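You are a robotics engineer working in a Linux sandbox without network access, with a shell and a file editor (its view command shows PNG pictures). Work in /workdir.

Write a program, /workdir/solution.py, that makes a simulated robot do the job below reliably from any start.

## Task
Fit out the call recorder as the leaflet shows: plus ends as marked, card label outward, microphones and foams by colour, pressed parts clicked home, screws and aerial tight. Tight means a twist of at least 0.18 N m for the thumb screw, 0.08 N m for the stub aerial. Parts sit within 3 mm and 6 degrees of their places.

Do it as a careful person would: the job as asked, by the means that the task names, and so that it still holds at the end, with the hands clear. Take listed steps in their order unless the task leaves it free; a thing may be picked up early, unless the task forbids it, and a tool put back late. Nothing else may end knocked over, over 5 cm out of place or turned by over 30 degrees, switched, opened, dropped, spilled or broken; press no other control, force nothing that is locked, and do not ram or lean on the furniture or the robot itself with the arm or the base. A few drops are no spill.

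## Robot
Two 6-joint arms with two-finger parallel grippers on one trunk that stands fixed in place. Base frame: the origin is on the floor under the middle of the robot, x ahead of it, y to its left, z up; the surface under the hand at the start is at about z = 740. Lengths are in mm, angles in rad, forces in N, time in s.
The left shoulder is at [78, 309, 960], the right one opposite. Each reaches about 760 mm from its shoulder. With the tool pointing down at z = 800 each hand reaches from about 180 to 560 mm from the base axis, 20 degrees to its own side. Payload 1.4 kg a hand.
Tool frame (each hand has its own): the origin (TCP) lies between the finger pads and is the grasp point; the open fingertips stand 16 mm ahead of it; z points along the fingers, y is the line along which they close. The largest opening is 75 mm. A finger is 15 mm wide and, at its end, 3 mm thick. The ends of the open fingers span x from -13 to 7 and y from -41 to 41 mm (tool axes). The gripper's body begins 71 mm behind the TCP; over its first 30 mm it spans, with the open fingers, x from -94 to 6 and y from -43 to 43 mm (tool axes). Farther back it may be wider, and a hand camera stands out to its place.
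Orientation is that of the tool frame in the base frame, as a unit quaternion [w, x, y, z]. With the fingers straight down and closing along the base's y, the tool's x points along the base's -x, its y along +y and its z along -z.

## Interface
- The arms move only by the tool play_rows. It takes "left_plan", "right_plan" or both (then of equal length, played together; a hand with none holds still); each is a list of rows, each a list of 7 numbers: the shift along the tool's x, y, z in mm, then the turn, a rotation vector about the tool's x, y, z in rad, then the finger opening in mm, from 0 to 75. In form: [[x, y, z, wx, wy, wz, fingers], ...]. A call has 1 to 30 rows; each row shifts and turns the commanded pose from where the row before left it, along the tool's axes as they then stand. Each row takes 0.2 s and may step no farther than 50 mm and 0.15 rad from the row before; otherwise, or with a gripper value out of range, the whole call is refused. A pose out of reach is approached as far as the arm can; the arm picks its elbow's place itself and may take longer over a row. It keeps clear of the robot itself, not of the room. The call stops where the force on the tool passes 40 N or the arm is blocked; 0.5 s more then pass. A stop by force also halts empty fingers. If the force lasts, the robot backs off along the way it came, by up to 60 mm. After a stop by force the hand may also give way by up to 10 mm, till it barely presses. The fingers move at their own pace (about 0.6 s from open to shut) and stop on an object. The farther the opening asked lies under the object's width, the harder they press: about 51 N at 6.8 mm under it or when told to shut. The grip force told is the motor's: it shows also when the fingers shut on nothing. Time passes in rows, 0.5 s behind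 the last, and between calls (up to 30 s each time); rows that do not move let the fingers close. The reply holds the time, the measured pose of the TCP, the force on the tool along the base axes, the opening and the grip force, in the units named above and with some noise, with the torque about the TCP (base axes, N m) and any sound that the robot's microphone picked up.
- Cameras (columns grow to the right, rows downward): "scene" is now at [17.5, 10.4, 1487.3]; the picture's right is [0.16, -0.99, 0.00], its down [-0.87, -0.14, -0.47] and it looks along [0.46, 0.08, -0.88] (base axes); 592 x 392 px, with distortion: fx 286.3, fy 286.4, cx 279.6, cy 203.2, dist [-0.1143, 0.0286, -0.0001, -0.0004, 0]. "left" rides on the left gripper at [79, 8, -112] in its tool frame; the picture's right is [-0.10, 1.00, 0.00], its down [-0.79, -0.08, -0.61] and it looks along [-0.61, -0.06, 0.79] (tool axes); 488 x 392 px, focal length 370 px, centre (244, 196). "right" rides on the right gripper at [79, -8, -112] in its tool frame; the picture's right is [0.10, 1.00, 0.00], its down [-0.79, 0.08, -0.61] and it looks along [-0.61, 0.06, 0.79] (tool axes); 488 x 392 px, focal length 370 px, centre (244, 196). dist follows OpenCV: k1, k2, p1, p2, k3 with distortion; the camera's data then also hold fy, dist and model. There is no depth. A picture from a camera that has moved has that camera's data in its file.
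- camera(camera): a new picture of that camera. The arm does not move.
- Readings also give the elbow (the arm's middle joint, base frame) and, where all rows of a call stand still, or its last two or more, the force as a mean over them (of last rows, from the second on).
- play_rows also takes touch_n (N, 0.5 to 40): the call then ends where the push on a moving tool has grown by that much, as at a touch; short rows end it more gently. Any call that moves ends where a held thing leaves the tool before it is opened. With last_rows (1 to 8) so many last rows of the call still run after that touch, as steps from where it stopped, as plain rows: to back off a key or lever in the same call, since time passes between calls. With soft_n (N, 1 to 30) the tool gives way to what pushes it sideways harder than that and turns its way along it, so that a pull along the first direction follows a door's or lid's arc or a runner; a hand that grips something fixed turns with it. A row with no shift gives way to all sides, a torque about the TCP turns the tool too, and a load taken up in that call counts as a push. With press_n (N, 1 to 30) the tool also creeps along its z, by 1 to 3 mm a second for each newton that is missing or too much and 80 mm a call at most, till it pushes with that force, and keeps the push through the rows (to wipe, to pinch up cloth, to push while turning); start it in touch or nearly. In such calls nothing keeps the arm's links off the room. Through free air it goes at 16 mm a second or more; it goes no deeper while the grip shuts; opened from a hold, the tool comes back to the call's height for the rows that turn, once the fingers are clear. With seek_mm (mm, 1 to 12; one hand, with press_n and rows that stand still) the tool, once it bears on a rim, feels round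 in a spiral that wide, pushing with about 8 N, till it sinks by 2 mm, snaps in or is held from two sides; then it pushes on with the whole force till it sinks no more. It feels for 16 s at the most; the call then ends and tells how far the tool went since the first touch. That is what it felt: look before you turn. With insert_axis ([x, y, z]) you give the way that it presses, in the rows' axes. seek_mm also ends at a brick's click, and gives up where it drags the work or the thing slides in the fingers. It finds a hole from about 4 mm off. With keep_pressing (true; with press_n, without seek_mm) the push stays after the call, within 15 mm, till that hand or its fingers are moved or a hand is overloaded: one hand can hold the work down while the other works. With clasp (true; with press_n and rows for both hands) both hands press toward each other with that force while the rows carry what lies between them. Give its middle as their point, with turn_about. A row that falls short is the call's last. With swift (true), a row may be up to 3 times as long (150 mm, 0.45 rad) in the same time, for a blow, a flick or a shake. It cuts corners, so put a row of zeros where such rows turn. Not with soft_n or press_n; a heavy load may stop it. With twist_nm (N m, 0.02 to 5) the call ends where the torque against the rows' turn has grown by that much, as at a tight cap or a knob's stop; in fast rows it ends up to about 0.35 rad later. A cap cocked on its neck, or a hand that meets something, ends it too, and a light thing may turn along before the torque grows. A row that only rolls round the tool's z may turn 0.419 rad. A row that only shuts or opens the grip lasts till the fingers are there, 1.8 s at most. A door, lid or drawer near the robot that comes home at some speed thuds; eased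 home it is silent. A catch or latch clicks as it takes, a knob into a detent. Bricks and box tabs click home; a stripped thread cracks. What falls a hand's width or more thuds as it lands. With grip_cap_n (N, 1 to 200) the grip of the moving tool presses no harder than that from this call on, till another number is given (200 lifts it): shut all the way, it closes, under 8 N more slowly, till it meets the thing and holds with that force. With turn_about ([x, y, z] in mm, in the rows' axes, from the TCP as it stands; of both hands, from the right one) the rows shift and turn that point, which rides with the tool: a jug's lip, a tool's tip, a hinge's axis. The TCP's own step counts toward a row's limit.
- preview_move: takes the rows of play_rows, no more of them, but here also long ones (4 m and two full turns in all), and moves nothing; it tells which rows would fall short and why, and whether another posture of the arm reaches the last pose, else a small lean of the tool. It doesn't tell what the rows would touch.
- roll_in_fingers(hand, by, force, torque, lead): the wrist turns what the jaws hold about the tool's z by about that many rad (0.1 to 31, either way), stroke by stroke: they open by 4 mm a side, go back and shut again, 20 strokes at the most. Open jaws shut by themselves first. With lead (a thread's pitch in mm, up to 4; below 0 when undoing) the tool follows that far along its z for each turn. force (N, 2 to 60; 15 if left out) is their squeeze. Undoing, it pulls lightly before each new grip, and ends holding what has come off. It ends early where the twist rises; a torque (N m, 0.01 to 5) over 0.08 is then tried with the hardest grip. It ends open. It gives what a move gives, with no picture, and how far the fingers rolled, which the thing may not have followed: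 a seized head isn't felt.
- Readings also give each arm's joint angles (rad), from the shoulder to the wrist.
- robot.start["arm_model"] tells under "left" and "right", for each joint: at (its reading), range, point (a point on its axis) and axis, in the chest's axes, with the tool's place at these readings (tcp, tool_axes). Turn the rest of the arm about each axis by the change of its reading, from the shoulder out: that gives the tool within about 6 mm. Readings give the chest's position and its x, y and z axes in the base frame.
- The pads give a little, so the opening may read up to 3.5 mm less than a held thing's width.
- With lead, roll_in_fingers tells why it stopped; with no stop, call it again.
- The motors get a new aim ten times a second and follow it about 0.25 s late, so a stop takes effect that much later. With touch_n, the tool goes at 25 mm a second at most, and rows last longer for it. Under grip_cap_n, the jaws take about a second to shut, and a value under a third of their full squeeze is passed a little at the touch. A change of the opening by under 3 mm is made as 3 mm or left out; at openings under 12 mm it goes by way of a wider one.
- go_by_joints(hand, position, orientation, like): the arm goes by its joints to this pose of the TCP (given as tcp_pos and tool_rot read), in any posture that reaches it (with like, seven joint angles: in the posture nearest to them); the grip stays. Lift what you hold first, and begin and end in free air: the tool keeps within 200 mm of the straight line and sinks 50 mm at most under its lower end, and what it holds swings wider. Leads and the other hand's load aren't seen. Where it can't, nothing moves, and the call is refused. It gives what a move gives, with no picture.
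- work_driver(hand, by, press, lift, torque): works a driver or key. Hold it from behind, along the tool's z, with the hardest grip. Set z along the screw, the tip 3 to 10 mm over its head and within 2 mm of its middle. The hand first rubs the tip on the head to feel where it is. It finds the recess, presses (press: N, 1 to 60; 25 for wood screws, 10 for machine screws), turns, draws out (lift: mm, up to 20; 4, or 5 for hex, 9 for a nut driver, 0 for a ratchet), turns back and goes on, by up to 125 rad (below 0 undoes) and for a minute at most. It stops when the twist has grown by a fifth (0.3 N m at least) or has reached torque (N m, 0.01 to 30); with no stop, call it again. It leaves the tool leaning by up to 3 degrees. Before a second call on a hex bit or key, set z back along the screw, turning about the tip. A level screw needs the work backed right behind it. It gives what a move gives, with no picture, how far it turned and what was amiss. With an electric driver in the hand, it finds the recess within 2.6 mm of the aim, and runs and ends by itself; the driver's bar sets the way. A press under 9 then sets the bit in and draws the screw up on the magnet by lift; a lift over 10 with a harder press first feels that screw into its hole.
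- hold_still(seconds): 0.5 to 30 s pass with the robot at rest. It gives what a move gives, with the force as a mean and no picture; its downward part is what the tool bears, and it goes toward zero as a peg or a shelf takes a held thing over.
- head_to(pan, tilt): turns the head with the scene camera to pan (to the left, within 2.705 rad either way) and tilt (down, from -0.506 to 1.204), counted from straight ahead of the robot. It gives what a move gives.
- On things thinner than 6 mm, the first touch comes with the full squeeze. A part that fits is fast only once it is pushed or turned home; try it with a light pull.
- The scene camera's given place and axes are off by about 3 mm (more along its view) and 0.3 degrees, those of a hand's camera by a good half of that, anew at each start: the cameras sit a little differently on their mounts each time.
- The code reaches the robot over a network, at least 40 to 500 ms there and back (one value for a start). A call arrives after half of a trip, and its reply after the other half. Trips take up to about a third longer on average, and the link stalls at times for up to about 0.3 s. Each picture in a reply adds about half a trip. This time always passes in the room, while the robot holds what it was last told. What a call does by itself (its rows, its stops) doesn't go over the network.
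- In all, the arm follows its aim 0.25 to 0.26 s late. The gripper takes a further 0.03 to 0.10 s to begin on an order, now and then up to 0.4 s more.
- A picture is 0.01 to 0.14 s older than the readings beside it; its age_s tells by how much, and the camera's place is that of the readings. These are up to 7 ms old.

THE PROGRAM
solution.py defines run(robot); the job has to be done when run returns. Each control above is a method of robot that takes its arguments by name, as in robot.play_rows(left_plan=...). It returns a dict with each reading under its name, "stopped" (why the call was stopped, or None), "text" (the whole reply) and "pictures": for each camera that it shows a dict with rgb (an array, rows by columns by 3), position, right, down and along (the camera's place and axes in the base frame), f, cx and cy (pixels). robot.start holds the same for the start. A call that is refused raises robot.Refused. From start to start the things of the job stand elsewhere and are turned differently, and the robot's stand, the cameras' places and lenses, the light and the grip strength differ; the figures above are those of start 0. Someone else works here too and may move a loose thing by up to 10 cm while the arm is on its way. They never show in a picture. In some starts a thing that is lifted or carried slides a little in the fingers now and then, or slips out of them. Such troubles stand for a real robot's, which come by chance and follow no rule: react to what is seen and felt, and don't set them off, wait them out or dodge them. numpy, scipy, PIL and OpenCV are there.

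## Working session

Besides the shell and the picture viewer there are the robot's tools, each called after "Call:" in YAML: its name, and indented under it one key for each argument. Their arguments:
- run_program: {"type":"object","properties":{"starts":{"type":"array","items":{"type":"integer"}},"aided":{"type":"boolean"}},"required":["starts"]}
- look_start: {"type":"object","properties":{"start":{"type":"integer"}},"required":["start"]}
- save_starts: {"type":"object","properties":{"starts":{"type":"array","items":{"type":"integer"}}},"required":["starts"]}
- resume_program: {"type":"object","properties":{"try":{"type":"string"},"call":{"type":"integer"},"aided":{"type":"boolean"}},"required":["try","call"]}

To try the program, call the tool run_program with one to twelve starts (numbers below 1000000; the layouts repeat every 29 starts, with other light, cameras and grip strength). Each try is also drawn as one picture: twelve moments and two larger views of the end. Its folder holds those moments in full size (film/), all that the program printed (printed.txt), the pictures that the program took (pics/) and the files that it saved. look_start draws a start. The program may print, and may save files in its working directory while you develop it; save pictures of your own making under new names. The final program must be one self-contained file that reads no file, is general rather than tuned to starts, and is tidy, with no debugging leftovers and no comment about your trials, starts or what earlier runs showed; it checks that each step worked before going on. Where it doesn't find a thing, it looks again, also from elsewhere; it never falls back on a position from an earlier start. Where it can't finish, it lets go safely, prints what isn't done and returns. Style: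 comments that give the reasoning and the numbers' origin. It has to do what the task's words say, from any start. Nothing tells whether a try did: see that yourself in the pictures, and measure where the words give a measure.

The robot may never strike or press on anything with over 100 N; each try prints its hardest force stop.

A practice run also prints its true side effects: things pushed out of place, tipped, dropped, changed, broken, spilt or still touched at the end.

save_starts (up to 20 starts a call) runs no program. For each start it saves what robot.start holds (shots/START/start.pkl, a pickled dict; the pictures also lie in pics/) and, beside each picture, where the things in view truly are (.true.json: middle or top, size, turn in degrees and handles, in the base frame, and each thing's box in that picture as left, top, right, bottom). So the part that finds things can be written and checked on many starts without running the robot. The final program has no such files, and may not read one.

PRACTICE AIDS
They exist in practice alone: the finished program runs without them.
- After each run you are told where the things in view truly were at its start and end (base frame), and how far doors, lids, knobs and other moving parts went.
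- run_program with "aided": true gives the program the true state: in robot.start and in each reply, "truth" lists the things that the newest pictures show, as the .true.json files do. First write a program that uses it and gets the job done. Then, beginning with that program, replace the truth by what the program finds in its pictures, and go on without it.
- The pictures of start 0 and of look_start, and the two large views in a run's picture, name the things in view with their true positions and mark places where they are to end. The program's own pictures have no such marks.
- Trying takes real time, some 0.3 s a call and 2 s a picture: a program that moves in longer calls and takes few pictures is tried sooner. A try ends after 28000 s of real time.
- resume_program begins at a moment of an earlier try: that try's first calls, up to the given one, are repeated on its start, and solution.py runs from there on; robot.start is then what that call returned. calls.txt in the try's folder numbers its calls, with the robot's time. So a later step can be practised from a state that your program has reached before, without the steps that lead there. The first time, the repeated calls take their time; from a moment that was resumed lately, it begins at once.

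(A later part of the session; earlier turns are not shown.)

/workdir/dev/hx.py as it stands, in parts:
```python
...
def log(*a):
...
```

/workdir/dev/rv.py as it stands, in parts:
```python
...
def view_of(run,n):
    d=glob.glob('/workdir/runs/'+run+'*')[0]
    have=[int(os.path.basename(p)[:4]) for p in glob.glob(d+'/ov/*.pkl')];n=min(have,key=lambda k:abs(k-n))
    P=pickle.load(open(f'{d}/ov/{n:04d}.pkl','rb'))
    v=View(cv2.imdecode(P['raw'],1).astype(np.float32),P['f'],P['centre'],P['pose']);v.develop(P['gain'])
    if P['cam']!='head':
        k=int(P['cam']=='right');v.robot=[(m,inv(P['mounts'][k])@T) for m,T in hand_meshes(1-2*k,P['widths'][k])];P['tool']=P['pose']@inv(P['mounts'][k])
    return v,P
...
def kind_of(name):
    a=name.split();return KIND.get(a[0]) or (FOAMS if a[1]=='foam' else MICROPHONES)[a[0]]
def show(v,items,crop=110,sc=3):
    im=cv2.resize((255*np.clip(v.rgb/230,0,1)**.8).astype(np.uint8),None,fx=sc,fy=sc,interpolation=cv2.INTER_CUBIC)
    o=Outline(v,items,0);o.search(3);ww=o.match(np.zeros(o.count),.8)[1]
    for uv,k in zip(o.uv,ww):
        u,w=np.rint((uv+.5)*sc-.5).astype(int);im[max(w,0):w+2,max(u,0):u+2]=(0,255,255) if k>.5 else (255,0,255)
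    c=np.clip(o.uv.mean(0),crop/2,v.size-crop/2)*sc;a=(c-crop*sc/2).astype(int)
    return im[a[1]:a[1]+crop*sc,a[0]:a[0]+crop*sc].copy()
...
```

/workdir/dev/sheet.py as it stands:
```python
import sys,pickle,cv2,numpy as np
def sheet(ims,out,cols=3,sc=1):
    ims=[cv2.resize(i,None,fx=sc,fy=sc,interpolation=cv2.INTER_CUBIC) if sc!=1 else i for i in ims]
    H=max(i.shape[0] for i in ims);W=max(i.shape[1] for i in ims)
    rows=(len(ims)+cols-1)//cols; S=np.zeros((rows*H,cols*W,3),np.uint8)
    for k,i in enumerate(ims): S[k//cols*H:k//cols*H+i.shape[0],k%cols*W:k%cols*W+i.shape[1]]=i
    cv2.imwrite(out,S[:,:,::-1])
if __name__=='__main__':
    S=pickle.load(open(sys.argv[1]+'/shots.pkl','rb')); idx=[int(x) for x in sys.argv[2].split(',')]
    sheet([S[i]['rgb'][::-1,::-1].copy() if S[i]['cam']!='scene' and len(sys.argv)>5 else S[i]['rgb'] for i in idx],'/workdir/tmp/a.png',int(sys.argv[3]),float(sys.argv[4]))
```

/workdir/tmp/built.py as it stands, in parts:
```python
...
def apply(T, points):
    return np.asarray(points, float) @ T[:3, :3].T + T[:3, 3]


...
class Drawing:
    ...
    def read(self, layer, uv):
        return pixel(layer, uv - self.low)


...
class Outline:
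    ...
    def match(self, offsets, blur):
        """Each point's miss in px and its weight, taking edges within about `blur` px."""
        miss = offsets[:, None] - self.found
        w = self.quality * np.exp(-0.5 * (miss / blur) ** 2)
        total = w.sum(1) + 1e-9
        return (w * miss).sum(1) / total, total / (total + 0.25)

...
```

```bash
cd /workdir && cat dev/ov.py dev/rv.py; sed -n 1,60p dev/p2_models.py; sed -n 140,160p dev/p2_models.py; ls runs/034_start110/ov | awk -F. '$1>=1185 && $1<=1215 && $2=="jpg"' | tr '\n' ' '
```

```text
"""usage: ov.py run n1,n2,.. [cols] [scale] [crop x0,y0,x1,y1 in 2x px]"""
import sys,cv2,glob,os
from sheet import sheet
run=glob.glob('/workdir/runs/'+sys.argv[1]+'*')[0];ims=[]
have=[int(os.path.basename(p)[:4]) for p in glob.glob(run+'/ov/*.jpg')]
for n in sys.argv[2].split(','):
    n=min(have,key=lambda k:abs(k-int(n)))
    im=cv2.imread(f'{run}/ov/{n:04d}.jpg')[:,:,::-1].copy()
    if len(sys.argv)>5: a,b,c,d=map(int,sys.argv[5].split(','));im=im[b:d,a:c].copy()
    cv2.putText(im,str(n),(4,22),0,.8,(255,255,255),2);ims.append(im)
sheet(ims,'/workdir/tmp/a.png',int(sys.argv[3]) if len(sys.argv)>3 else 3,float(sys.argv[4]) if len(sys.argv)>4 else .6)
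"""dev: rebuild saved views"""
from hx import *
import glob
from sheet import sheet
def view_of(run,n):
    d=glob.glob('/workdir/runs/'+run+'*')[0]
    have=[int(os.path.basename(p)[:4]) for p in glob.glob(d+'/ov/*.pkl')];n=min(have,key=lambda k:abs(k-n))
    P=pickle.load(open(f'{d}/ov/{n:04d}.pkl','rb'))
    v=View(cv2.imdecode(P['raw'],1).astype(np.float32),P['f'],P['centre'],P['pose']);v.develop(P['gain'])
    if P['cam']!='head':
        k=int(P['cam']=='right');v.robot=[(m,inv(P['mounts'][k])@T) for m,T in hand_meshes(1-2*k,P['widths'][k])];P['tool']=P['pose']@inv(P['mounts'][k])
    return v,P
KIND=dict(case=CASE,lid=LID,board=BOARD,block=BLOCK,leaflet=LEAFLET,cell=CELL,aerial=AERIAL,screw=SCREW,card=CARD,drier=DRIER)
def kind_of(name):
    a=name.split();return KIND.get(a[0]) or (FOAMS if a[1]=='foam' else MICROPHONES)[a[0]]
def show(v,items,crop=110,sc=3):
    im=cv2.resize((255*np.clip(v.rgb/230,0,1)**.8).astype(np.uint8),None,fx=sc,fy=sc,interpolation=cv2.INTER_CUBIC)
    o=Outline(v,items,0);o.search(3);ww=o.match(np.zeros(o.count),.8)[1]
    for uv,k in zip(o.uv,ww):
        u,w=np.rint((uv+.5)*sc-.5).astype(int);im[max(w,0):w+2,max(u,0):u+2]=(0,255,255) if k>.5 else (255,0,255)
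    c=np.clip(o.uv.mean(0),crop/2,v.size-crop/2)*sc;a=(c-crop*sc/2).astype(int)
    return im[a[1]:a[1]+crop*sc,a[0]:a[0]+crop*sc].copy()
def tryfit(v,P,name,pose,spread,axes=None):
    k=kind_of(name);others=[(kind_of(n).mesh,T) for n,T in P['things'].items() if n!=name];c=apply(pose,k.middle)
    L=np.eye(6)
    if axes is not None: L[:3,:3]=L[3:,3:]=axes[:3,:3]
    r=fit(v,[(k.mesh,pose)],others,c,L@np.diag(np.square(spread))@L.T+np.diag([.2,.2,.2,1e-4,1e-4,1e-4]))
    if r is None: return None
    T=about(c,r[0])@pose
    return r[1],r[3],T,[(k.mesh,T)]+others,L.T@r[0]
from p1_math import *

# ------------------------------------------------------------------ models
# Sizes were measured from pictures of the parts, and colours are as they look
# from above once the table's is scaled to MAT's. Each thing's z axis points up as it
# stands or is fitted, from its lowest point; a cell's runs from minus to plus.
TABLE = 740.0
MAT, GREEN, GREY, HOLE, BLACK, STEEL, BRASS, RED, YELLOW, ORANGE, BLUE, WHITE, WOOD, PAPER = range(14)
PAINTS = np.float32([(180, 166, 136), (80, 84, 55), (106, 101, 89), (18, 17, 14), (46, 44, 40), (118, 113, 103),
                     (140, 100, 42), (145, 44, 35), (180, 142, 32), (165, 100, 45), (50, 58, 78), (215, 206, 192),
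                     (187, 156, 109), (205, 195, 177)])

# Places in the case: x runs along the deck toward the yellow socket, y toward the deck.
FLOOR, RIM, DECK, LID_TOP = 7.0, 28.0, 40.0, 45.0
CRADLES = [(-56, 2), (-56, -44), (8, 2), (8, -44)]
SLOT, RING, STUD = (66, -46), (66, 2), (0, 60.3)
BOSSES = [(-102.2, -21), (102.2, -21)]
SOCKETS = {"red": (-85, 60.3), "yellow": (85, 60.3)}
HOLDER = shift(-78, -35, 8.6)       # where the card stands on the board


def slab(xs, ys, zs):
    """A box for the collision test."""
    low, high = np.sort([xs, ys, zs], 1).T
    return shift((low + high) / 2), (high - low) / 2, False


def drum(radius, zs, centre=(0, 0)):
    """An upright cylinder for the collision test."""
    return shift(*centre, np.mean(zs)), np.array([radius, radius, (zs[1] - zs[0]) / 2]), True


class Kind:
    """A sort of thing: how it looks, the room it takes and how it can rest.
    A rest is (tilt of its axis, height of its middle over what it rests on)."""

    def __init__(self, mesh, solids, rests=((0, None),), turns=1, weight=0.0):
        self.mesh, self.solids, self.weight = mesh, solids, weight      # the weight in N, where it matters
        self.soft = False
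        self.twin = None            # the turn end for end, where the thing then looks much the same
        self.turns = turns          # how often it looks the same in a full turn; 0 if round
        self.length = mesh.points[:, 2].max()
        self.middle = np.array([0, 0, self.length / 2])
        self.size = np.linalg.norm(mesh.points - self.middle, axis=1).max()
        self.big = self.size > 100
        self.rests = [(tilt, self.length / 2 if height is None else height) for tilt, height in rests]
        self.tilts = [tilt for tilt, height in rests if tilt or height is None]       # those on a bare top
        self.dots = mesh.dots(self.size / (9 if self.big else 6.5))
        balls = []
        for pose, half, is_round in solids:
            r = min(half.min(), 14)
            lines = [np.linspace(r - h, h - r, int((h - r) / max(r, 8) + 1.8)) for h in half]
            points = np.stack(np.meshgrid(*lines), -1).reshape(-1, 3)
            if is_round:
                points = points[np.hypot(*points[:, :2].T) <= half[0] - r + 0.01] if r == half[0] else \
                    np.vstack([circle(half[0] - r, (0, 0, z), 8) for z in lines[2]])
            balls += [(*p, r) for p in apply(pose, points)]
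        self.balls = np.array(balls)


    return make_round([(9.7, 12.2), (10.1, 12.6), (10.1, 31.4), (9.7, 31.8), (7.8, 31.8), (7.8, 63.5), (6.1, 65.2)],
                      [colour] * 5 + [BLACK] * 3, [(5, 0, 12), (10.5, 12, 32), (8, 32, 65)],
                      [(1.64, 10), (0, 20.6)], steel=[(4, 0), (4.9, 1), (4.9, 12.2)])


def make_foam(colour):
    kind = make_round([(8, 0), (13.5, 0), (15.9, 3), (15.9, 28.8), (13.2, 37), (7.5, 39.3), (2, 40)], [HOLE] + [colour] * 7,
                      [(16, 0, 40)], [(1.57, 16), (0, None), (np.pi, None)], twin=19.5)
    kind.soft = True
    return kind


CASE, LID, LEAFLET, CARD = make_case(), make_lid(), make_leaflet(), make_card()
BLOCK = make_plank(120, 60.2, 30)
# The board has sixteen pegs and, at x = -78, the card's holder.
BOARD = make_plank(110, 65, 8.6, [((-93, -63), (-40, -30), (8.6, 21))] + [
    ((x - 3, x + 3), (y - 2, y + 2), (8.6, 13)) for x in (-23, 14, 51, 88) for y in (-46.7, -23.3, 23.3, 46.7)])
CELL = make_round([(10.8, 0), (12.7, 0), (12.7, 31.6), (12.7, 47.4), (12.5, 48.1), (10.8, 48.1)],
                  [STEEL, BLUE, BLUE, ORANGE, BLUE, BLUE, STEEL], [(13, 0, 48.5)], [(1.571, 13), (0, None)], twin=24)
DRIER = make_round([(8.7, 0), (9.35, 0.7), (9.35, 9.1), (9.35, 20.9), (9.35, 29.3), (8.7, 30)],
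                   [WHITE, WHITE, WHITE, ORANGE, WHITE, WHITE, WHITE], [(9.5, 0, 30)], [(0, None), (1.571, 9.5)])
1190.jpg 1193.jpg 1197.jpg 1201.jpg 1210.jpg 1213.jpg 
```

```bash
cd /workdir && python dev/ov.py 034_start92 1149,1152,1158,1166 2 1 200,150,800,700
```

```text
(no output)
```

View /workdir/tmp/a.png

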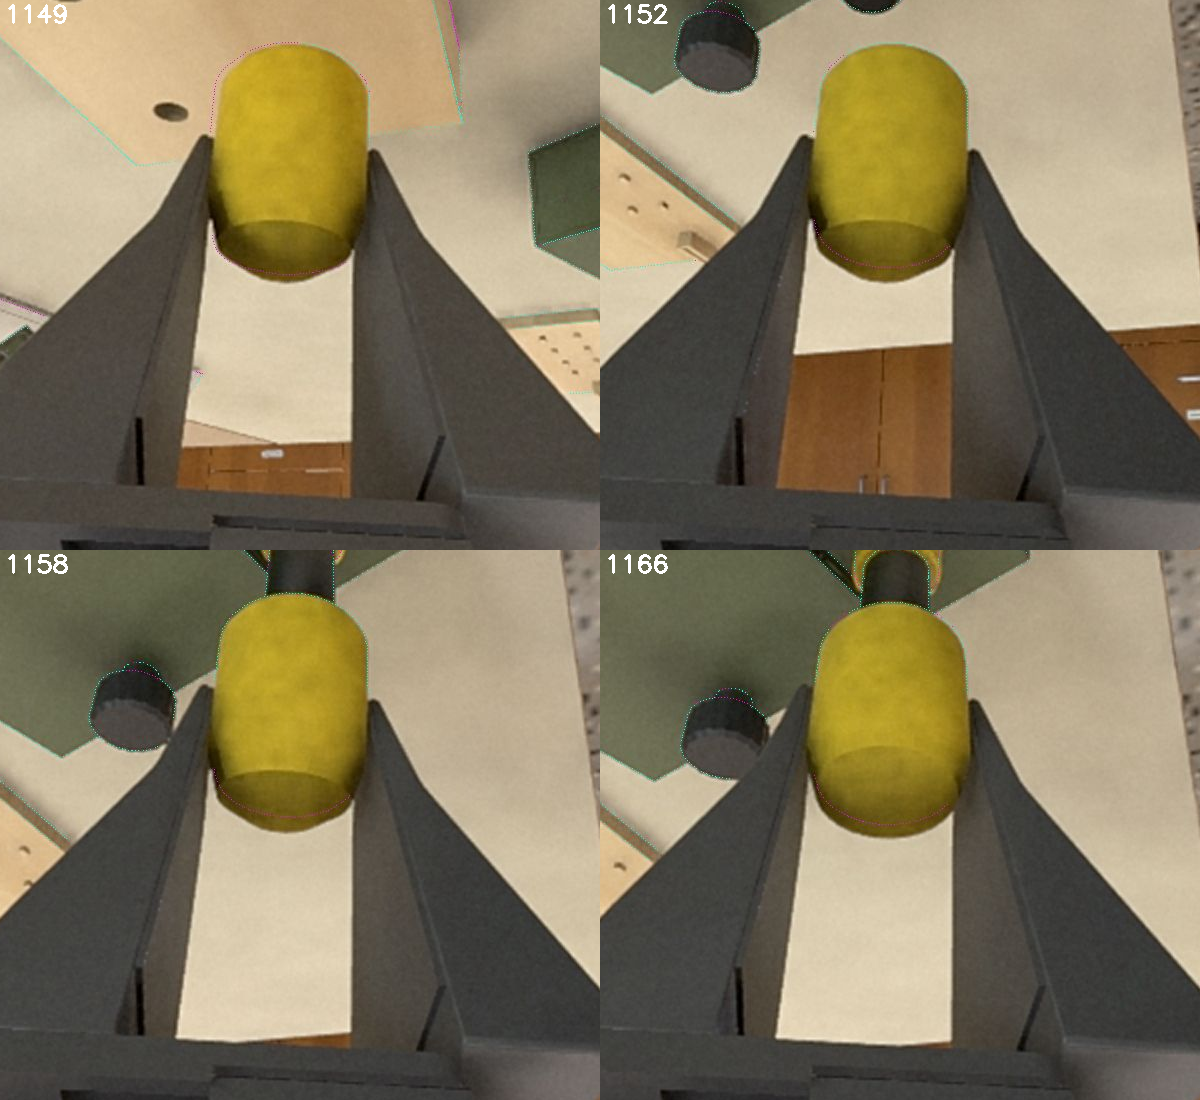

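```bash
cd /workdir && sed -n 1,260p dev/p3_vision.py
```

```text
from p2_models import *

# ------------------------------------------------------------------ vision
# Things are found by drawing their models into a picture and moving them till
# the drawn edges lie on the picture's edges.
# Brightness and two colour differences; colour weighs more as shading spares it.
OPPONENT = np.float32([[0.33, 0.34, 0.33], [0.9, -0.9, 0], [0.4, 0.4, -0.8]])


class View:
    """A picture as a pinhole camera at `pose` (x right, y down, z along) sees it."""

    def __init__(self, rgb, f, centre, pose):
        self.rgb, self.f, self.centre, self.pose = rgb, f, np.array(centre, float), pose
        self.size = np.array(rgb.shape[1::-1])
        self.raw, self.tones = rgb, rgb @ OPPONENT.T
        self.robot = []     # (mesh, pose in the camera's frame) of robot parts in view
        self.blind = np.zeros(rgb.shape[:2], np.uint8)      # pixels that tell nothing
        self.table = self.blind == 0                        # pixels with the table behind them

    def develop(self, gain):
        self.rgb = self.raw * gain
        self.tones = self.rgb @ OPPONENT.T

    def pixels(self, local):
        return self.f * local[..., :2] / np.maximum(local[..., 2:], 1.0) + self.centre

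    def project(self, points):
        return self.pixels(apply(inv(self.pose), points))

    def rays(self, uv):
        uv = (np.asarray(uv, float) - self.centre) / self.f
        return np.concatenate([uv, np.ones_like(uv[..., :1])], -1) @ self.pose[:3, :3].T

    def at_height(self, uv, z):
        d = self.rays(uv)
        return self.pose[:3, 3] + d * (z - self.pose[2, 3]) / np.minimum(d[..., 2:], -1e-3)

    def window(self, mesh, pose, margin):
        """Corners of the part of the picture that holds this mesh."""
        uv = self.project(apply(pose, mesh.points))
        low = np.clip(uv.min(0) - margin, 0, self.size - 2).astype(int)
        return low, np.clip(uv.max(0) + margin + 1, low + 2, self.size).astype(int)


def ahead(corners, depth):
    """The part of a polygon that lies at least this far ahead of the camera."""
    kept = []
    for a, b in zip(corners, np.roll(corners, -1, 0)):
        if a[2] >= depth:
            kept.append(a)
        if (a[2] >= depth) != (b[2] >= depth):
            kept.append(a + (b - a) * (depth - a[2]) / (b[2] - a[2]))
    return np.array(kept)


class Drawing:
    """What a view would show of items = [(mesh, pose), ...] and the robot.
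    owner is the item's index, -1 for the table and -2 for the robot."""

    def __init__(self, view, items, window=None):
        self.low, high = window or (np.zeros(2, int), view.size)
        shape = tuple((high - self.low)[::-1])
        self.f = view.f
        self.centre = view.centre - self.low
        self.near = np.zeros(shape, np.float32)     # 1 / depth
        self.owner = np.full(shape, -1, np.int16)
        self.rgb = np.empty(shape + (3,), np.float32)
        self.rgb[:] = PAINTS[MAT]
        self.paint = np.full(shape, MAT, np.uint8)
        self.up = view.pose[2, :3]
        back = inv(view.pose)
        for k, (mesh, pose) in enumerate(items):
            self.add(mesh, back @ pose, k)
        for mesh, local in view.robot:
            self.add(mesh, local, -2)

    def add(self, mesh, local, owner):
        P = apply(local, mesh.points)
        N = mesh.normal @ local[:3, :3].T
        first = mesh.start[:-1]
        away = (N * P[first]).sum(1)
        uv = self.f * P[:, :2] / np.maximum(P[:, 2:], 5.0) + self.centre
        size = self.near.shape[::-1]
        low = np.clip(np.floor(np.minimum.reduceat(uv, first)), 0, size).astype(int)
        high = np.clip(np.ceil(np.maximum.reduceat(uv, first)) + 1, 0, size).astype(int)
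        nearest, farthest = np.minimum.reduceat(P[:, 2], first), np.maximum.reduceat(P[:, 2], first)
        cut = (nearest < 5) & (owner >= 0)      # large things may reach behind the camera
        low[cut], high[cut] = 0, size
        shown = (away < -1e-3) & (high > low).all(1) & (np.where(cut, farthest, nearest) > 5)
        colour = PAINTS[mesh.colour] * (0.64 + 0.36 * N @ self.up)[:, None]    # the light comes from above
        for k in np.flatnonzero(shown):
            (u0, v0), (u1, v1) = low[k], high[k]
            corners = uv[mesh.start[k]:mesh.start[k + 1]]
            if cut[k]:
                corners = ahead(P[mesh.start[k]:mesh.start[k + 1]], 5)
                corners = self.f * corners[:, :2] / corners[:, 2:] + self.centre
            mask = np.zeros((v1 - v0, u1 - u0), np.uint8)
            cv2.fillConvexPoly(mask, np.rint((corners - low[k]) * 16).astype(np.int32), 1, shift=4)
            a, b, c = N[k] / away[k]
            near = ((np.arange(u0, u1) - self.centre[0]) * (a / self.f)
                    + ((np.arange(v0, v1) - self.centre[1]) * (b / self.f) + c)[:, None])
            near = np.minimum(near, 1 / max(nearest[k], 5))
            area = np.s_[v0:v1, u0:u1]
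            wins = (mask > 0) & (near > self.near[area])
            self.near[area][wins] = near[wins]
            self.owner[area][wins] = owner
            self.rgb[area][wins] = colour[k]
            self.paint[area][wins] = mesh.colour[k]

    def read(self, layer, uv):
        return pixel(layer, uv - self.low)


def pixel(image, uv):
    uv = np.clip(np.rint(uv).astype(int), 0, np.array(image.shape[1::-1]) - 1)
    return image[uv[..., 1], uv[..., 0]]


def sample(image, uv):
    uv = uv.astype(np.float32)
    return cv2.remap(image, uv[..., 0], uv[..., 1], cv2.INTER_LINEAR, borderMode=cv2.BORDER_REPLICATE)


def likeness(seen, wanted, level, shiny):
    """0..1: how well colour steps `seen` match the steps `wanted` where the picture has the
    brightness `level`. Steel mirrors the room, so at its `shiny` edges any step will do."""
    size, due = np.linalg.norm(seen, axis=-1), np.linalg.norm(wanted, axis=-1)
    cos = np.where(shiny, 0.9, (seen * wanted).sum(-1) / (size * due + 1e-6))
    strong = size ** 2 / (size ** 2 + (0.16 * due + 0.03 * level + 2) ** 2)
    return strong * np.maximum(cos, 0) ** 2


class Outline:
    """Points on the edges of items[index] that a view should show, each with
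    the colour step that is to be expected across it."""

    def __init__(self, view, items, index, margin=12, most=450):
        self.view = view
        mesh, pose = items[index]
        local = inv(view.pose) @ pose
        P = apply(local, mesh.points)
        front = (mesh.normal @ local[:3, :3].T * P[mesh.start[:-1]]).sum(1) < 0
        a, b = front[mesh.sides].T
        shown = ((a != b) | (mesh.sharp & a)) & (P[mesh.edge, 2].min(1) > 10)
        ends, uv = mesh.edge[shown], view.pixels(P)
        span = uv[ends[:, 1]] - uv[ends[:, 0]]
        length = np.clip(np.linalg.norm(span, axis=1), mesh.stub, 600) + 1e-6
        total = np.r_[0, np.cumsum(length)]
        along = np.arange(0.7, total[-1], np.clip(total[-1] / 1500, 1.5, 3))
        k = np.searchsorted(total, along) - 1
        share = ((along - total[k]) / length[k])[:, None]
        self.normal = unit(span[k]) @ [[0, 1], [-1, 0]]
        self.shiny = (mesh.colour[mesh.sides[shown][k]] == STEEL).all(1)
        self.points = (1 - share) * mesh.points[ends[k, 0]] + share * mesh.points[ends[k, 1]]
        seen = apply(local, self.points)
        self.uv = view.pixels(seen)

        drawing = Drawing(view, items, view.window(mesh, pose, margin + 4))
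        across = self.uv[:, None] + self.normal[:, None] * np.array([-1.6, 1.6])[:, None]
        tones = drawing.read(drawing.rgb, across) @ OPPONENT.T
        # Shade can undo a small step in brightness, so there the colour counts the more.
        self.stress = np.ones((len(tones), 3), np.float32)
        self.stress[:, 0] = np.clip(np.abs(tones[:, 1, 0] - tones[:, 0, 0]) / (0.42 * tones[..., 0].mean(1)), 0.45, 1) ** 2
        self.step = (tones[:, 1] - tones[:, 0]) * self.stress
        self.stress[self.shiny], self.step[self.shiny] = 1, (40, 0, 0)
        owner = drawing.read(drawing.owner, across)
        hidden = cv2.dilate((drawing.owner == -2).astype(np.uint8), np.ones((5, 5), np.uint8))
        keep = np.flatnonzero(
            (drawing.read(drawing.near, across).min(1) * (seen[:, 2] - 2.5) < 1) & (owner == index).any(1)
            & (np.linalg.norm(self.step, axis=1) > 12) & (drawing.read(hidden, self.uv) == 0)
            & ((self.uv > 3) & (self.uv < view.size - 4)).all(1) & (pixel(view.blind, self.uv) == 0))
        if len(keep) > most:
            keep = keep[np.linspace(0, len(keep) - 1, most).astype(int)]
        for name in ("shiny", "normal", "points", "uv", "step", "stress"):
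            setattr(self, name, getattr(self, name)[keep])
        self.count = len(keep)

    def slide(self, reach, best=3):
        """The likeliest shifts in the picture, within `reach` px, of the outline as a whole."""
        pick = np.s_[::max(1, self.count // 160)]
        stride = 1.0 if reach <= 10 else 2.0
        line = np.arange(-reach, reach + 0.1, stride)
        shifts = np.stack(np.meshgrid(line, line), -1).reshape(-1, 2)
        soft = cv2.GaussianBlur(self.view.tones, (0, 0), 0.6 * stride)
        at = self.uv[pick] + shifts[:, None]
        a, b = (sample(soft, at + s * stride * self.normal[pick]) for s in (-1.1, 1.1))
        score = likeness((b - a) * self.stress[pick], self.step[pick], (a + b)[..., 0] / 2 * self.stress[pick, 0], self.shiny[pick])
        score = score.mean(1).reshape(len(line), -1)
        peaks = np.flatnonzero(score >= cv2.dilate(score, np.ones((5, 5), np.uint8)))
        peaks = peaks[np.argsort(-score.ravel()[peaks])[:best]]
        return [(float(score.ravel()[k]), shifts[k]) for k in peaks]

    def search(self, reach):
        """Finds up to four edges across each point, to a fraction of a pixel."""
        s = np.arange(-reach - 1.5, reach + 1.6, 0.5)
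        at = self.uv[:, None] + self.normal[:, None] * s[:, None]
        side = self.normal[:, None, ::-1] * (0.8, -0.8)
        line = sum(sample(self.view.tones, at + k * side) for k in (-1, 0, 1)) / 3 * self.stress[:, None]
        steps, s = line[:, 4:] - line[:, :-4], s[2:-2]
        shiny = self.shiny[:, None]
        rise = np.where(shiny, np.linalg.norm(steps, axis=-1), (steps * unit(self.step)[:, None]).sum(-1))
        left, mid, right = rise[:, :-2], rise[:, 1:-1], rise[:, 2:]
        quality = likeness(steps, self.step[:, None], line[:, 2:-2, 0], shiny)[:, 1:-1] * ((mid >= left) & (mid > right))
        exact = s[1:-1] + 0.25 * (right - left) / np.maximum(2 * mid - left - right, 1e-6)
        top = np.argsort(-quality, axis=1)[:, :4]
        self.quality = np.take_along_axis(quality, top, 1)
        self.found = np.clip(np.take_along_axis(exact, top, 1), -reach - 1, reach + 1)

    def offsets(self, local):
        return ((self.view.pixels(apply(local, self.points)) - self.uv) * self.normal).sum(1)

    def match(self, offsets, blur):
        """Each point's miss in px and its weight, taking edges within about `blur` px."""
        miss = offsets[:, None] - self.found
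        w = self.quality * np.exp(-0.5 * (miss / blur) ** 2)
        total = w.sum(1) + 1e-9
        return (w * miss).sum(1) / total, total / (total + 0.25)

    def support(self, offsets):
        """The share of the outline that lies on a fitting edge."""
        miss = offsets[:, None] - self.found
        return float((self.quality * np.exp(-0.5 * (miss / 1.1) ** 2)).max(1).mean())


STEPS = np.diag(np.repeat([1e-3, 1e-5], 3))       # for derivatives by differences


def settle(outline, place, x, prior, blurs):
    """Least squares on edges. place(x) is the outline's pose in the camera's
    frame; x is drawn toward zero with the information matrix `prior`.
    Returns x, the outline's support and the information that it adds."""
    for k, blur in enumerate(blurs):
        now = outline.offsets(place(x))
        if k % 3 == 0:
            J = np.array([(outline.offsets(place(x + d)) - now) / d.sum() for d in STEPS]).T
        miss, weight = outline.match(now, blur)
        # Neighbouring points err together, so each counts for less than its own 0.3 px.
        weight = weight / (1.0 + blur ** 2)
        H = J.T @ (J * weight[:, None])
        x = x - np.linalg.solve(H + prior, J.T @ (weight * miss) + prior @ x)
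    return x, outline.support(outline.offsets(place(x))), H


WIDE = (3.5, 3, 2.5, 2, 1.6, 1.3, 1, 1, 0.8)
NARROW = (1.5, 1.2, 1, 0.8, 0.7, 0.7)


def fit(view, moving, others, centre, cov):
    """Moves the first of the items `moving` about `centre` onto the picture's edges, given
    the covariance of that motion; the rest ride on it. Returns as settle()
    does, and the number of the outline's points; or None."""
    pose, back = moving[0][1], inv(view.pose)
    prior = np.linalg.inv(cov)

    def place(x):
        return back @ about(centre, x) @ pose

    def outline(x, margin=12):
        return Outline(view, [(mesh, about(centre, x) @ T) for mesh, T in moving] + others, 0, margin)
```

```bash
cd /workdir && cat > tmp/t10.py <<'E'
import sys,re; sys.path.insert(0,'/workdir/dev')
from rv import *
for s in (87,92,94,96,97,103,104,107,110,112,115):
    run=f'034_start{s}';L=open(f'/workdir/runs/{run}/log.txt').read().split('\n');col=None
    for l in L:
        m=re.match(r'\[(\d+) \d+\] (.*)',l)
        if not m: continue
        n,t=int(m[1]),m[2]
        if t.startswith('====='): col=t.split()[1] if ' foam' in t else None
        if col and (t.startswith('hop') or (t.startswith('in hand') and 'case' in t)):
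            v,P=view_of(run,n);T=P['things'][col+' foam'];M=P['things'][col+' microphone']
            tf=[x for x in P['truth'] if x['name'].startswith(col+' foam')];tm=[x for x in P['truth'] if x['name'].startswith(col+' mic')]
            c=apply(T,FOAMS[col].middle);mc=apply(M,MICROPHONES[col].middle)
            if tf and tm:
                print(s,n,col[:3],t[:3],'bel',(c-mc).round(1),'tilt',round(np.degrees(np.arccos(T[2,2]))),'true',np.array(tf[0]['centre'])-tm[0]['centre'],'tilt',tf[0]['tilt'],'w',P['widths'],'tool',P['tool'][:3,2].round(2))
            else: print(s,n,col,t[:3],tf and tf[0]['centre'],tm)
        if col and t.startswith('check') and ' False False 0' in t: print('       ->',t[:90])
E
python tmp/t10.py
```

```text
87 1218 red in  bel [-0.3  0.1 56.7] tilt 0 true [-1.  0. 58.] tilt 1 w [74.5, 29.7] tool [-0.01  0.02 -1.  ]
87 1227 red hop bel [ 1.3 -0.2 49. ] tilt 1 true [ 1. -1. 49.] tilt 4 w [74.5, 29.7] tool [-0.    0.01 -1.  ]
87 1233 red hop bel [ 0.4  0.6 41.3] tilt 1 true [ 0.  0. 42.] tilt 2 w [74.5, 29.7] tool [-0.01  0.02 -1.  ]
       -> check red foam False False 0 True [0.31 1.55 0.01] [345.0, -8.0, 830.0] yaw -57.0 tilt 0 [
87 1283 yel in  bel [ 0.3 -0.5 58.6] tilt 1 true [ 0. -2. 59.] tilt 1 w [74.5, 30.0] tool [ 0.08  0.21 -0.97]
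87 1293 yel hop bel [ 1.8  1.5 48.5] tilt 2 true [ 1.  1. 49.] tilt 3 w [74.5, 30.0] tool [ 0.08  0.2  -0.98]
87 1301 yel hop bel [ 0.9  1.6 44.7] tilt 1 true [ 0.  0. 47.] tilt 1 w [74.5, 30.0] tool [ 0.06  0.18 -0.98]
       -> check yellow foam False False 0 True [0.37 1.38 0.01] [260.0, 139.0, 830.0] yaw -107.0 til
92 1094 red in  bel [ 1.9 -0.6 58. ] tilt 0 true [ 2. -1. 59.] tilt 1 w [74.5, 29.9] tool [-0.  0. -1.]
92 1102 red hop bel [ 0.3 -0.5 40.4] tilt 0 true [ 0. -1. 41.] tilt 2 w [74.5, 30.1] tool [-0.01 -0.01 -1.  ]
       -> check red foam False False 0 True [0.54 1.28 0.  ] [340.0, -26.0, 830.0] yaw -89.0 tilt 0 
92 1158 yel in  bel [ 0.9 -0.5 53.8] tilt 1 true [ 0. -4. 59.] tilt 12 w [74.5, 29.9] tool [ 0.15  0.26 -0.95]
92 1166 yel hop bel [-0.1 -0.4 44.5] tilt 4 true [-2. -6. 52.] tilt 4 w [74.5, 29.9] tool [ 0.15  0.27 -0.95]
       -> check yellow foam False False 0 False [0.06 1.58 0.  ] [850.0, 730.0, 16.0] yaw 119.0 tilt
94 1086 red in  bel [ 2.2 -0.6 60. ] tilt 1 true [ 1. -2. 61.] tilt 3 w [74.5, 30.6] tool [ 0.29  0.36 -0.89]
94 1091 red hop bel [ 1.5  0.1 45.2] tilt 1 true [ 0.  0. 46.] tilt 3 w [74.5, 30.6] tool [ 0.28  0.35 -0.89]
       -> check red foam False False 0 True [0.43 1.25 0.  ] [366.0, 90.0, 830.0] yaw -58.0 tilt 0 [
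94 1147 yel in  bel [-1.6 -0.1 57.4] tilt 0 true [-2.  0. 58.] tilt 0 w [74.9, 29.9] tool [-0.  0. -1.]
94 1154 yel hop bel [ 0.2 -0.4 44.8] tilt 3 true [-1.  2. 48.] tilt 7 w [74.9, 30.1] tool [ 0.  0. -1.]
       -> check yellow foam False False 0 True [ 2.76 11.54  0.24] [360.0, -76.0, 845.0] yaw -80.0 t
96 1140 red in  bel [ 0.9  0.7 59.6] tilt 0 true [ 0.  0. 60.] tilt 1 w [74.8, 30.5] tool [-0.02 -0.01 -1.  ]
96 1148 red hop bel [-0.6  0.4 42.8] tilt 0 true [-1.  0. 42.] tilt 4 w [74.8, 30.5] tool [-0.02 -0.   -1.  ]
       -> check red foam False False 0 True [0.43 1.43 0.01] [252.0, -82.0, 830.0] yaw 26.0 tilt 0 [
96 1203 yel in  bel [ 2.3 -0.5 59.8] tilt 0 true [ 1.  0. 62.] tilt 2 w [74.8, 30.2] tool [-0.01  0.01 -1.  ]
96 1208 yel hop bel [ 1.  -0.4 38.1] tilt 0 true [ 0.  0. 41.] tilt 1 w [74.8, 30.2] tool [-0.01 -0.   -1.  ]
       -> check yellow foam False False 0 True [0.61 1.86 0.01] [250.0, 88.0, 830.0] yaw -49.0 tilt 
97 1037 red in  bel [-2.4 -1.9 55.7] tilt 1 true [-3. -2. 56.] tilt 1 w [74.5, 30.4] tool [-0.04  0.   -1.  ]
97 1042 red hop bel [-0.2 -0.1 39.5] tilt 0 true [ 0. -1. 40.] tilt 1 w [74.5, 30.4] tool [-0.04  0.02 -1.  ]
       -> check red foam False False 0 True [0.76 1.46 0.  ] [364.0, 35.0, 830.0] yaw 139.0 tilt 0 [
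97 1102 yel in  bel [ 0.7 -0.3 57.8] tilt 0 true [ 0. -3. 59.] tilt 1 w [74.9, 30.8] tool [ 0.   -0.02 -1.  ]
97 1109 yel hop bel [ 0.9  1.  41. ] tilt 3 true [ 1. -2. 43.] tilt 5 w [74.9, 30.4] tool [ 0.01 -0.02 -1.  ]
       -> check yellow foam False False 0 True [1.01 1.85 0.01] [363.0, -134.0, 830.0] yaw 113.0 til
103 946 red in  bel [-0.8 -1.2 58.1] tilt 0 true [-1. -2. 58.] tilt 4 w [75.0, 30.5] tool [ 0.38  0.27 -0.89]
103 956 red hop bel [-0.6 -0.1 39.6] tilt 7 true [-1. -1. 40.] tilt 8 w [75.0, 30.5] tool [ 0.36  0.27 -0.89]
       -> check red foam False False 0 True [0.29 1.41 0.01] [453.0, 23.0, 830.0] yaw -96.0 tilt 0 [
103 1020 yel in  bel [ 0.1 -0.8 56.6] tilt 0 true [ 0. -2. 57.] tilt 2 w [75.0, 30.0] tool [ 0.01 -0.01 -1.  ]
103 1025 yel hop bel [ 1.   1.2 46.2] tilt 3 true [ 3. -1. 48.] tilt 7 w [75.0, 30.0] tool [ 0.02 -0.01 -1.  ]
       -> check yellow foam False False 0 True [ 4.19 10.97  0.27] [289.0, 24.0, 846.0] yaw -25.0 ti
104 1211 red in  bel [ 0.1 -0.9 58. ] tilt 0 true [ 0. -1. 58.] tilt 1 w [75.0, 30.0] tool [-0.    0.01 -1.  ]
104 1220 red hop bel [ 1.1 -1.4 47.7] tilt 6 true [ 1. -1. 49.] tilt 4 w [75.0, 29.9] tool [ 0.  0. -1.]
       -> check red foam False False 0 True [0.28 1.65 0.  ] [467.0, -285.0, 830.0] yaw -75.0 tilt 0
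104 1265 yel in  bel [-0.7  1.  56.1] tilt 1 true [-2.  1. 58.] tilt 0 w [75.0, 30.0] tool [-0.01 -0.   -1.  ]
104 1271 yel hop bel [ 0.5 -1.3 42.4] tilt 0 true [ 0.  0. 45.] tilt 1 w [75.0, 30.0] tool [ 0.01 -0.   -1.  ]
       -> check yellow foam False False 0 True [0.65 1.14 0.  ] [305.0, -232.0, 830.0] yaw -55.0 til
107 1046 red in  bel [-0.6 -2.2 57.2] tilt 1 true [-1. -2. 57.] tilt 1 w [75.0, 30.8] tool [-0.01 -0.01 -1.  ]
107 1051 red hop bel [-0.6 -0.7 39.7] tilt 0 true [-1.  0. 40.] tilt 6 w [75.0, 30.8] tool [-0.01 -0.01 -1.  ]
       -> check red foam False False 0 True [0.86 1.46 0.  ] [256.0, -108.0, 830.0] yaw 7.0 tilt 0 [
107 1100 yel in  bel [-0.5 -0.2 57.8] tilt 0 true [-1.  0. 59.] tilt 1 w [75.0, 30.5] tool [-0.01  0.   -1.  ]
107 1105 yel hop bel [ 0.  -0.  39.7] tilt 0 true [ 0.  0. 41.] tilt 1 w [75.0, 30.4] tool [-0.01  0.01 -1.  ]
       -> check yellow foam False False 0 True [0.57 1.7  0.  ] [255.0, 62.0, 830.0] yaw 136.0 tilt 
110 1121 red in  bel [-1.  -1.1 55. ] tilt 1 true [-1. -2. 56.] tilt 1 w [74.8, 29.8] tool [ 0.01 -0.03 -1.  ]
110 1126 red hop bel [-0.8  0.7 39. ] tilt 0 true [ 0.  0. 40.] tilt 1 w [74.8, 29.6] tool [ 0.01 -0.01 -1.  ]
       -> check red foam False False 0 True [0.72 1.25 0.  ] [362.0, -43.0, 830.0] yaw 142.0 tilt 0 
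110 1197 yel in  bel [ 1.8 -0.2 57.5] tilt 1 true [ 1.  0. 64.] tilt 7 w [74.8, 30.0] tool [-0.11  0.06 -0.99]
110 1201 yel hop bel [-4.1 -1.2 42.9] tilt 1 true [-6.  0. 52.] tilt 3 w [74.8, 30.0] tool [-0.11  0.06 -0.99]
       -> check yellow foam False False 0 False [0.17 1.51 0.  ] [313.0, -160.0, 801.0] yaw 105.0 ti
110 1282 yel in  bel [-1.6 -1.4 52.3] tilt 0 true [-5. -1. 53.] tilt 2 w [74.8, 30.2] tool [ 0.75 -0.22 -0.62]
110 1287 yel hop bel [-0.1 -0.6 43.5] tilt 20 true [-4.  2. 45.] tilt 16 w [74.8, 30.2] tool [ 0.74 -0.23 -0.63]
       -> check yellow foam False False 0 True [ 0.86 13.46  0.23] [356.0, -212.0, 844.0] yaw 157.0 
112 1162 red in  bel [ 0.2 -2.  56.4] tilt 1 true [ 0. -2. 56.] tilt 0 w [74.8, 30.4] tool [-0.01 -0.01 -1.  ]
112 1167 red hop bel [-0.7  1.1 41.6] tilt 3 true [-1.  1. 42.] tilt 5 w [74.8, 30.4] tool [-0.01  0.   -1.  ]
       -> check red foam False False 0 True [0.85 1.54 0.01] [358.0, -94.0, 830.0] yaw 149.0 tilt 0 
112 1216 yel in  bel [-0.2  0.2 58.4] tilt 1 true [-1.  0. 59.] tilt 1 w [74.8, 30.0] tool [ 0.  0. -1.]
112 1223 yel hop bel [-0.3 -0.1 44.9] tilt 2 true [-3. -1. 48.] tilt 7 w [74.8, 30.0] tool [ 0.01  0.   -1.  ]
       -> check yellow foam False False 0 True [ 3.37 10.91  0.26] [356.0, -266.0, 845.0] yaw 46.0 t
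115 1152 red in  bel [ 1.4 -1.2 54.7] tilt 0 true [ 2. -2. 56.] tilt 1 w [74.6, 30.2] tool [-0.   -0.01 -1.  ]
115 1157 red hop bel [ 0.9 -0.3 42.2] tilt 4 true [ 2.  0. 43.] tilt 6 w [74.6, 29.9] tool [-0. -0. -1.]
       -> check red foam False False 0 True [0.77 1.15 0.01] [369.0, 88.0, 830.0] yaw -40.0 tilt 0 [
115 1210 yel in  bel [ 0.2 -0.1 55.8] tilt 0 true [ 0.  0. 57.] tilt 1 w [74.9, 30.4] tool [-0.01  0.   -1.  ]
115 1215 yel hop bel [-0.  -0.5 40.3] tilt 0 true [ 0.  0. 42.] tilt 0 w [74.9, 30.4] tool [-0.01  0.   -1.  ]
       -> check yellow foam False False 0 True [0.86 1.38 0.01] [369.0, -82.0, 830.0] yaw -68.0 tilt
```

```bash
cd /workdir && cat > tmp/t11.py <<'E'
import sys,re; sys.path.insert(0,'/workdir/dev')
from rv import *
ims=[]
for s,n,c in ((92,1094,'red'),(94,1086,'red'),(107,1046,'red'),(112,1162,'red'),(94,1147,'yellow'),(110,1197,'yellow'),(112,1216,'yellow'),(96,1203,'yellow')):
    v,P=view_of(f'034_start{s}',n);name=c+' foam'
    items=[(kind_of(name).mesh,P['things'][name])]+[(kind_of(k).mesh,T) for k,T in P['things'].items() if k!=name]
    ims.append(show(v,items,130,3))
sheet(ims,'/workdir/tmp/a.png',4,1)
E
python tmp/t11.py; sed -n 260,360p dev/p3_vision.py; grep -n "def make_round" -A22 dev/p2_models.py; grep -n "class Mesh" -A75 dev/p1_math.py
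```

```text
        return Outline(view, [(mesh, about(centre, x) @ T) for mesh, T in moving] + others, 0, margin)

    first = outline(np.zeros(6))
    if first.count < 12:
        return None
    # First the outline is slid about as a whole, also turned a little round the line of sight.
    middle = apply(pose, first.points).mean(0)
    J = np.array([(view.project(apply(about(centre, d), middle)) - view.project(middle)) / 1e-4
                  for d in np.eye(6) * 1e-4]).T
    reach = int(np.clip(3 * np.sqrt(np.linalg.eigvalsh(J @ cov @ J.T)[-1]), 4, 72))
    gain = cov @ J.T @ np.linalg.inv(J @ cov @ J.T + np.eye(2) * 0.25)
    ray = np.r_[0, 0, 0, unit(middle - view.pose[:3, 3])]
    roll = cov @ ray / np.sqrt(ray @ cov @ ray)
    roll -= gain @ J @ roll
    starts = []
    for k in (0, -1.3, 1.3) if abs(roll @ ray) * norm(first.uv.std(0)) > 2.5 else (0,):
        shape = outline(k * roll) if k else first
        if shape.count >= 12:
            starts += [(score * np.exp(-0.01 * (x @ prior @ x)), x) for score, d in shape.slide(reach, 2)
                       for x in [k * roll + gain @ d]]
    starts.sort(key=lambda s: -s[0])
    best = None
    for score, x in starts[:3]:
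        if score < 0.75 * starts[0][0]:
            break
        for blurs, span in ((WIDE, 7), (WIDE[3:], 4), (NARROW, 3))[int(reach <= 8):]:
            shape = outline(x, span)
            if shape.count < 12:
                break
            shape.search(span)
            x, support, H = settle(shape, place, x, prior, blurs)
        else:
            if best is None or support > best[1]:
                best = x, support, H, shape.count
    return best


def misfit(rgb, paint, blur=0.06):
    """How badly a paint explains each pixel. Shade dims a paint; gloss, and
    blur by about the share `blur`, mix the colour of table or wood into it."""
    own, mat = PAINTS[paint], PAINTS[MAT]
    share, spread, mixed = {MAT: (0.95, 0.13, 0), WOOD: (0.9, 0.17, 0), WHITE: (0.85, 0.15, 0.03)}.get(paint, (0.78, 0.2, blur))
    ways = np.array([own * spread, mat * (mixed + 0.02), (PAINTS[WOOD] - mat) * mixed * 1.5])
    cov = ways.T @ ways + np.eye(3) * 3.5 ** 2
    d = (rgb - (share * own + mixed * mat)) @ np.linalg.cholesky(np.linalg.inv(cov)).astype(np.float32)
    return np.log1p(np.minimum(np.einsum("...i,...i", d, d), 50) / 3) + np.float32(np.log(np.linalg.det(cov) / 2e5) / 6)


class Clues:
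    """For each pixel, how much better a paint explains it than the things
    that are known already. This finds things anywhere, to a few mm."""

    def __init__(self, view, items, play):
        self.view, self.play = view, np.ones((2 * play + 1,) * 2, np.uint8)
        smooth = cv2.GaussianBlur(view.rgb, (0, 0), 0.5)
        blur = 0.04 + 0.035 * (view.pose[2, 3] - TABLE) / view.f        # it grows with the size of a pixel
        self.costs = np.array([misfit(smooth, paint, blur) for paint in range(len(PAINTS))])
        self.rest = self.costs[MAT].copy()
        self.near = np.zeros_like(self.rest)
        self.open = (view.blind == 0) & view.table
        self.explain(items)

    def explain(self, items, window=None):
        """Takes known things into account; they may be drawn `play` px off."""
        drawing = Drawing(self.view, items, window)
        (u, v), (h, w) = drawing.low, drawing.near.shape
        area = np.s_[v:v + h, u:u + w]
        for paint in np.unique(drawing.paint):
            there = cv2.dilate((drawing.paint == paint).astype(np.uint8), self.play) > 0
            np.minimum(self.rest[area], self.costs[paint][area], out=self.rest[area], where=there)
        self.near[area] = np.maximum(self.near[area], drawing.near)
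        # The leaflet shows pictures of the very things that are looked for.
        covered = (drawing.owner == -2) | np.isin(drawing.owner, [k for k, (m, _) in enumerate(items) if m is LEAFLET.mesh])
        self.open[area] &= cv2.dilate(covered.astype(np.uint8), np.ones((7, 7), np.uint8)) == 0

    def copy(self):
        twin = copy.copy(self)
        twin.rest, twin.near, twin.open = self.rest.copy(), self.near.copy(), self.open.copy()
        return twin

    def maps(self, kind):
        paints, index = np.unique(kind.dots[2], return_inverse=True)
        return (self.rest - self.costs[paints]) * self.open, index

    def weigh(self, kind, maps, attitude, centres, stride=1):
        """The clues under a thing in this attitude at each of `centres`: their sum
        over its whole area, as a mean, and the share of that area that is in sight."""
        (layers, index), view = maps, self.view
        back = inv(view.pose)
        R = (back @ attitude)[:3, :3]
        centres = apply(back, centres).astype(np.float32)
        area = np.maximum(-unit(centres) @ (kind.dots[1][::stride] @ R.T).T, 0).astype(np.float32)
        used = area.any(0)
        area, P = area[:, used], centres[:, None] + ((kind.dots[0][::stride][used] - kind.middle) @ R.T).astype(np.float32)
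        u, v = (np.rint(P[..., i] / np.maximum(P[..., 2], 1) * view.f + view.centre[i]).astype(np.int32) for i in (0, 1))
        at = np.clip(v, 0, view.size[1] - 1) * view.size[0] + np.clip(u, 0, view.size[0] - 1)
        shown = area * ((u >= 0) & (u < view.size[0]) & (v >= 0) & (v < view.size[1])
                        & self.open.take(at) & (self.near.take(at) * (P[..., 2] - 9) < 1))
        whole = area.sum(1) + 1e-6
        total = (shown * layers.take(at + index[::stride][used] * self.rest.size)).sum(1)
        return total * stride, total / whole, shown.sum(1) / whole
128:def make_round(profile, colours, drums, rests, steel=None, twin=None):
129-    """A turned part, maybe with a steel end. Turned over about the height `twin`, it looks much the same."""
130-    m = Mesh()
131-    m.lathe(profile, colours)
132-    if steel:
133-        m.lathe(steel, [STEEL] * len(steel) + [None])
134-    kind = Kind(m.done(), [drum(r, zs) for r, *zs in drums], rests, turns=0)
135-    kind.twin = twin and about(twin * Z, np.r_[0, 0, 0, 0, np.pi, 0])
136-    return kind
137-
138-
139-def make_microphone(colour):
140-    return make_round([(9.7, 12.2), (10.1, 12.6), (10.1, 31.4), (9.7, 31.8), (7.8, 31.8), (7.8, 63.5), (6.1, 65.2)],
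141-                      [colour] * 5 + [BLACK] * 3, [(5, 0, 12), (10.5, 12, 32), (8, 32, 65)],
142-                      [(1.64, 10), (0, 20.6)], steel=[(4, 0), (4.9, 1), (4.9, 12.2)])
143-
144-
145-def make_foam(colour):
146-    kind = make_round([(8, 0), (13.5, 0), (15.9, 3), (15.9, 28.8), (13.2, 37), (7.5, 39.3), (2, 40)], [HOLE] + [colour] * 7,
147-                      [(16, 0, 40)], [(1.57, 16), (0, None), (np.pi, None)], twin=19.5)
148-    kind.soft = True
149-    return kind
150-
100:class Mesh:
101-    """Convex coloured faces. Faces that are not 'sure' hide what lies behind
102-    them, but their edges are not looked for in a picture."""
103-
104-    def __init__(self):
105-        self.faces, self.colour, self.sure = [], [], []
106-        self.stub = 0       # a shorter edge counts as if it were this many px long
107-
108-    def face(self, points, colour, sure=True):
109-        self.faces.append(np.asarray(points, float))
110-        self.colour.append(colour)
111-        self.sure.append(sure)
112-
113-    def loft(self, rings, colours, sure=True):
114-        """Skin over rings (anticlockwise seen from the last one). One colour
115-        for each band; the two ends come first and last. None leaves it out."""
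116-        rings = np.asarray(rings, float)
117-        if colours[0] is not None:
118-            self.face(rings[0][::-1], colours[0], sure)
119-        for a, b, colour in zip(rings, rings[1:], colours[1:]):
120-            for i in range(len(a) if colour is not None else 0):
121-                self.face([a[i - 1], a[i], b[i], b[i - 1]], colour, sure)
122-        if colours[-1] is not None:
123-            self.face(rings[-1], colours[-1], sure)
124-
125-    def box(self, xs, ys, zs, colour, sure=True):
126-        (x0, x1), (y0, y1) = sorted(xs), sorted(ys)
127-        self.loft([[(x0, y0, z), (x1, y0, z), (x1, y1, z), (x0, y1, z)] for z in zs], [colour] * 3, sure)
128-
129-    def lathe(self, profile, colours, centre=(0, 0), sure=True):
130-        """A body of revolution from (radius, height) pairs."""
131-        self.loft([circle(r, (*centre, z)) for r, z in profile], colours, sure)
132-
133-    def patch(self, xs, ys, z, colour, sure=True):
134-        (x0, x1), (y0, y1) = sorted(xs), sorted(ys)
135-        self.face([(x0, y0, z), (x1, y0, z), (x1, y1, z), (x0, y1, z)], colour, sure)
136-
137-    def done(self, creases=False):
138-        """Finds the edges. Without `creases` only outlines and borders between
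139-        colours count, since shading is hard to foresee on small round things."""
140-        self.colour = np.array(self.colour)
141-        self.points = np.vstack(self.faces)
142-        self.start = np.cumsum([0] + [len(f) for f in self.faces])
143-        self.normal = unit([np.cross(f, np.roll(f, -1, 0)).sum(0) for f in self.faces])
144-        owners = {}
145-        for k, f in enumerate(self.faces):
146-            keys = [tuple(p) for p in f.round(3)]
147-            for i in range(len(f) if self.sure[k] else 0):
148-                edge = (self.start[k] + (i - 1) % len(f), self.start[k] + i)
149-                owners.setdefault(frozenset((keys[i - 1], keys[i])), [edge]).append(k)
150-        self.edge = np.array([o[0] for o in owners.values()], int).reshape(-1, 2)
151-        self.sides = np.array([(o[1], o[-1]) for o in owners.values()], int).reshape(-1, 2)
152-        a, b = self.sides.T
153-        self.sharp = ((a == b) | (self.colour[a] != self.colour[b])
154-                      | (creases & ((self.normal[a] * self.normal[b]).sum(1) < 0.8)))
155-        return self
156-
157-    def dots(self, step):
158-        """About one point for each `step` squared of the surface: its place, its
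159-        normal times the area it stands for, and its colour."""
160-        corners, owner = zip(*[(f[[0, i, i + 1]], k) for k, f in enumerate(self.faces) for i in range(1, len(f) - 1)])
161-        a, b, c = np.array(corners).transpose(1, 0, 2)
162-        total = np.cumsum(np.linalg.norm(np.cross(b - a, c - a), axis=1) / 2)
163-        n = int(total[-1] / step ** 2)
164-        k = np.searchsorted(total, (np.arange(n) + 0.5) * total[-1] / n)
165-        s, t = (np.arange(n)[:, None] * r % 1 for r in (0.7548777, 0.5698403))      # spread evenly
166-        points = a[k] + np.sqrt(s) * (b[k] - a[k] + t * (c[k] - b[k]))
167-        face = np.array(owner)[k]
168-        return points, self.normal[face] * total[-1] / n, self.colour[face]
```

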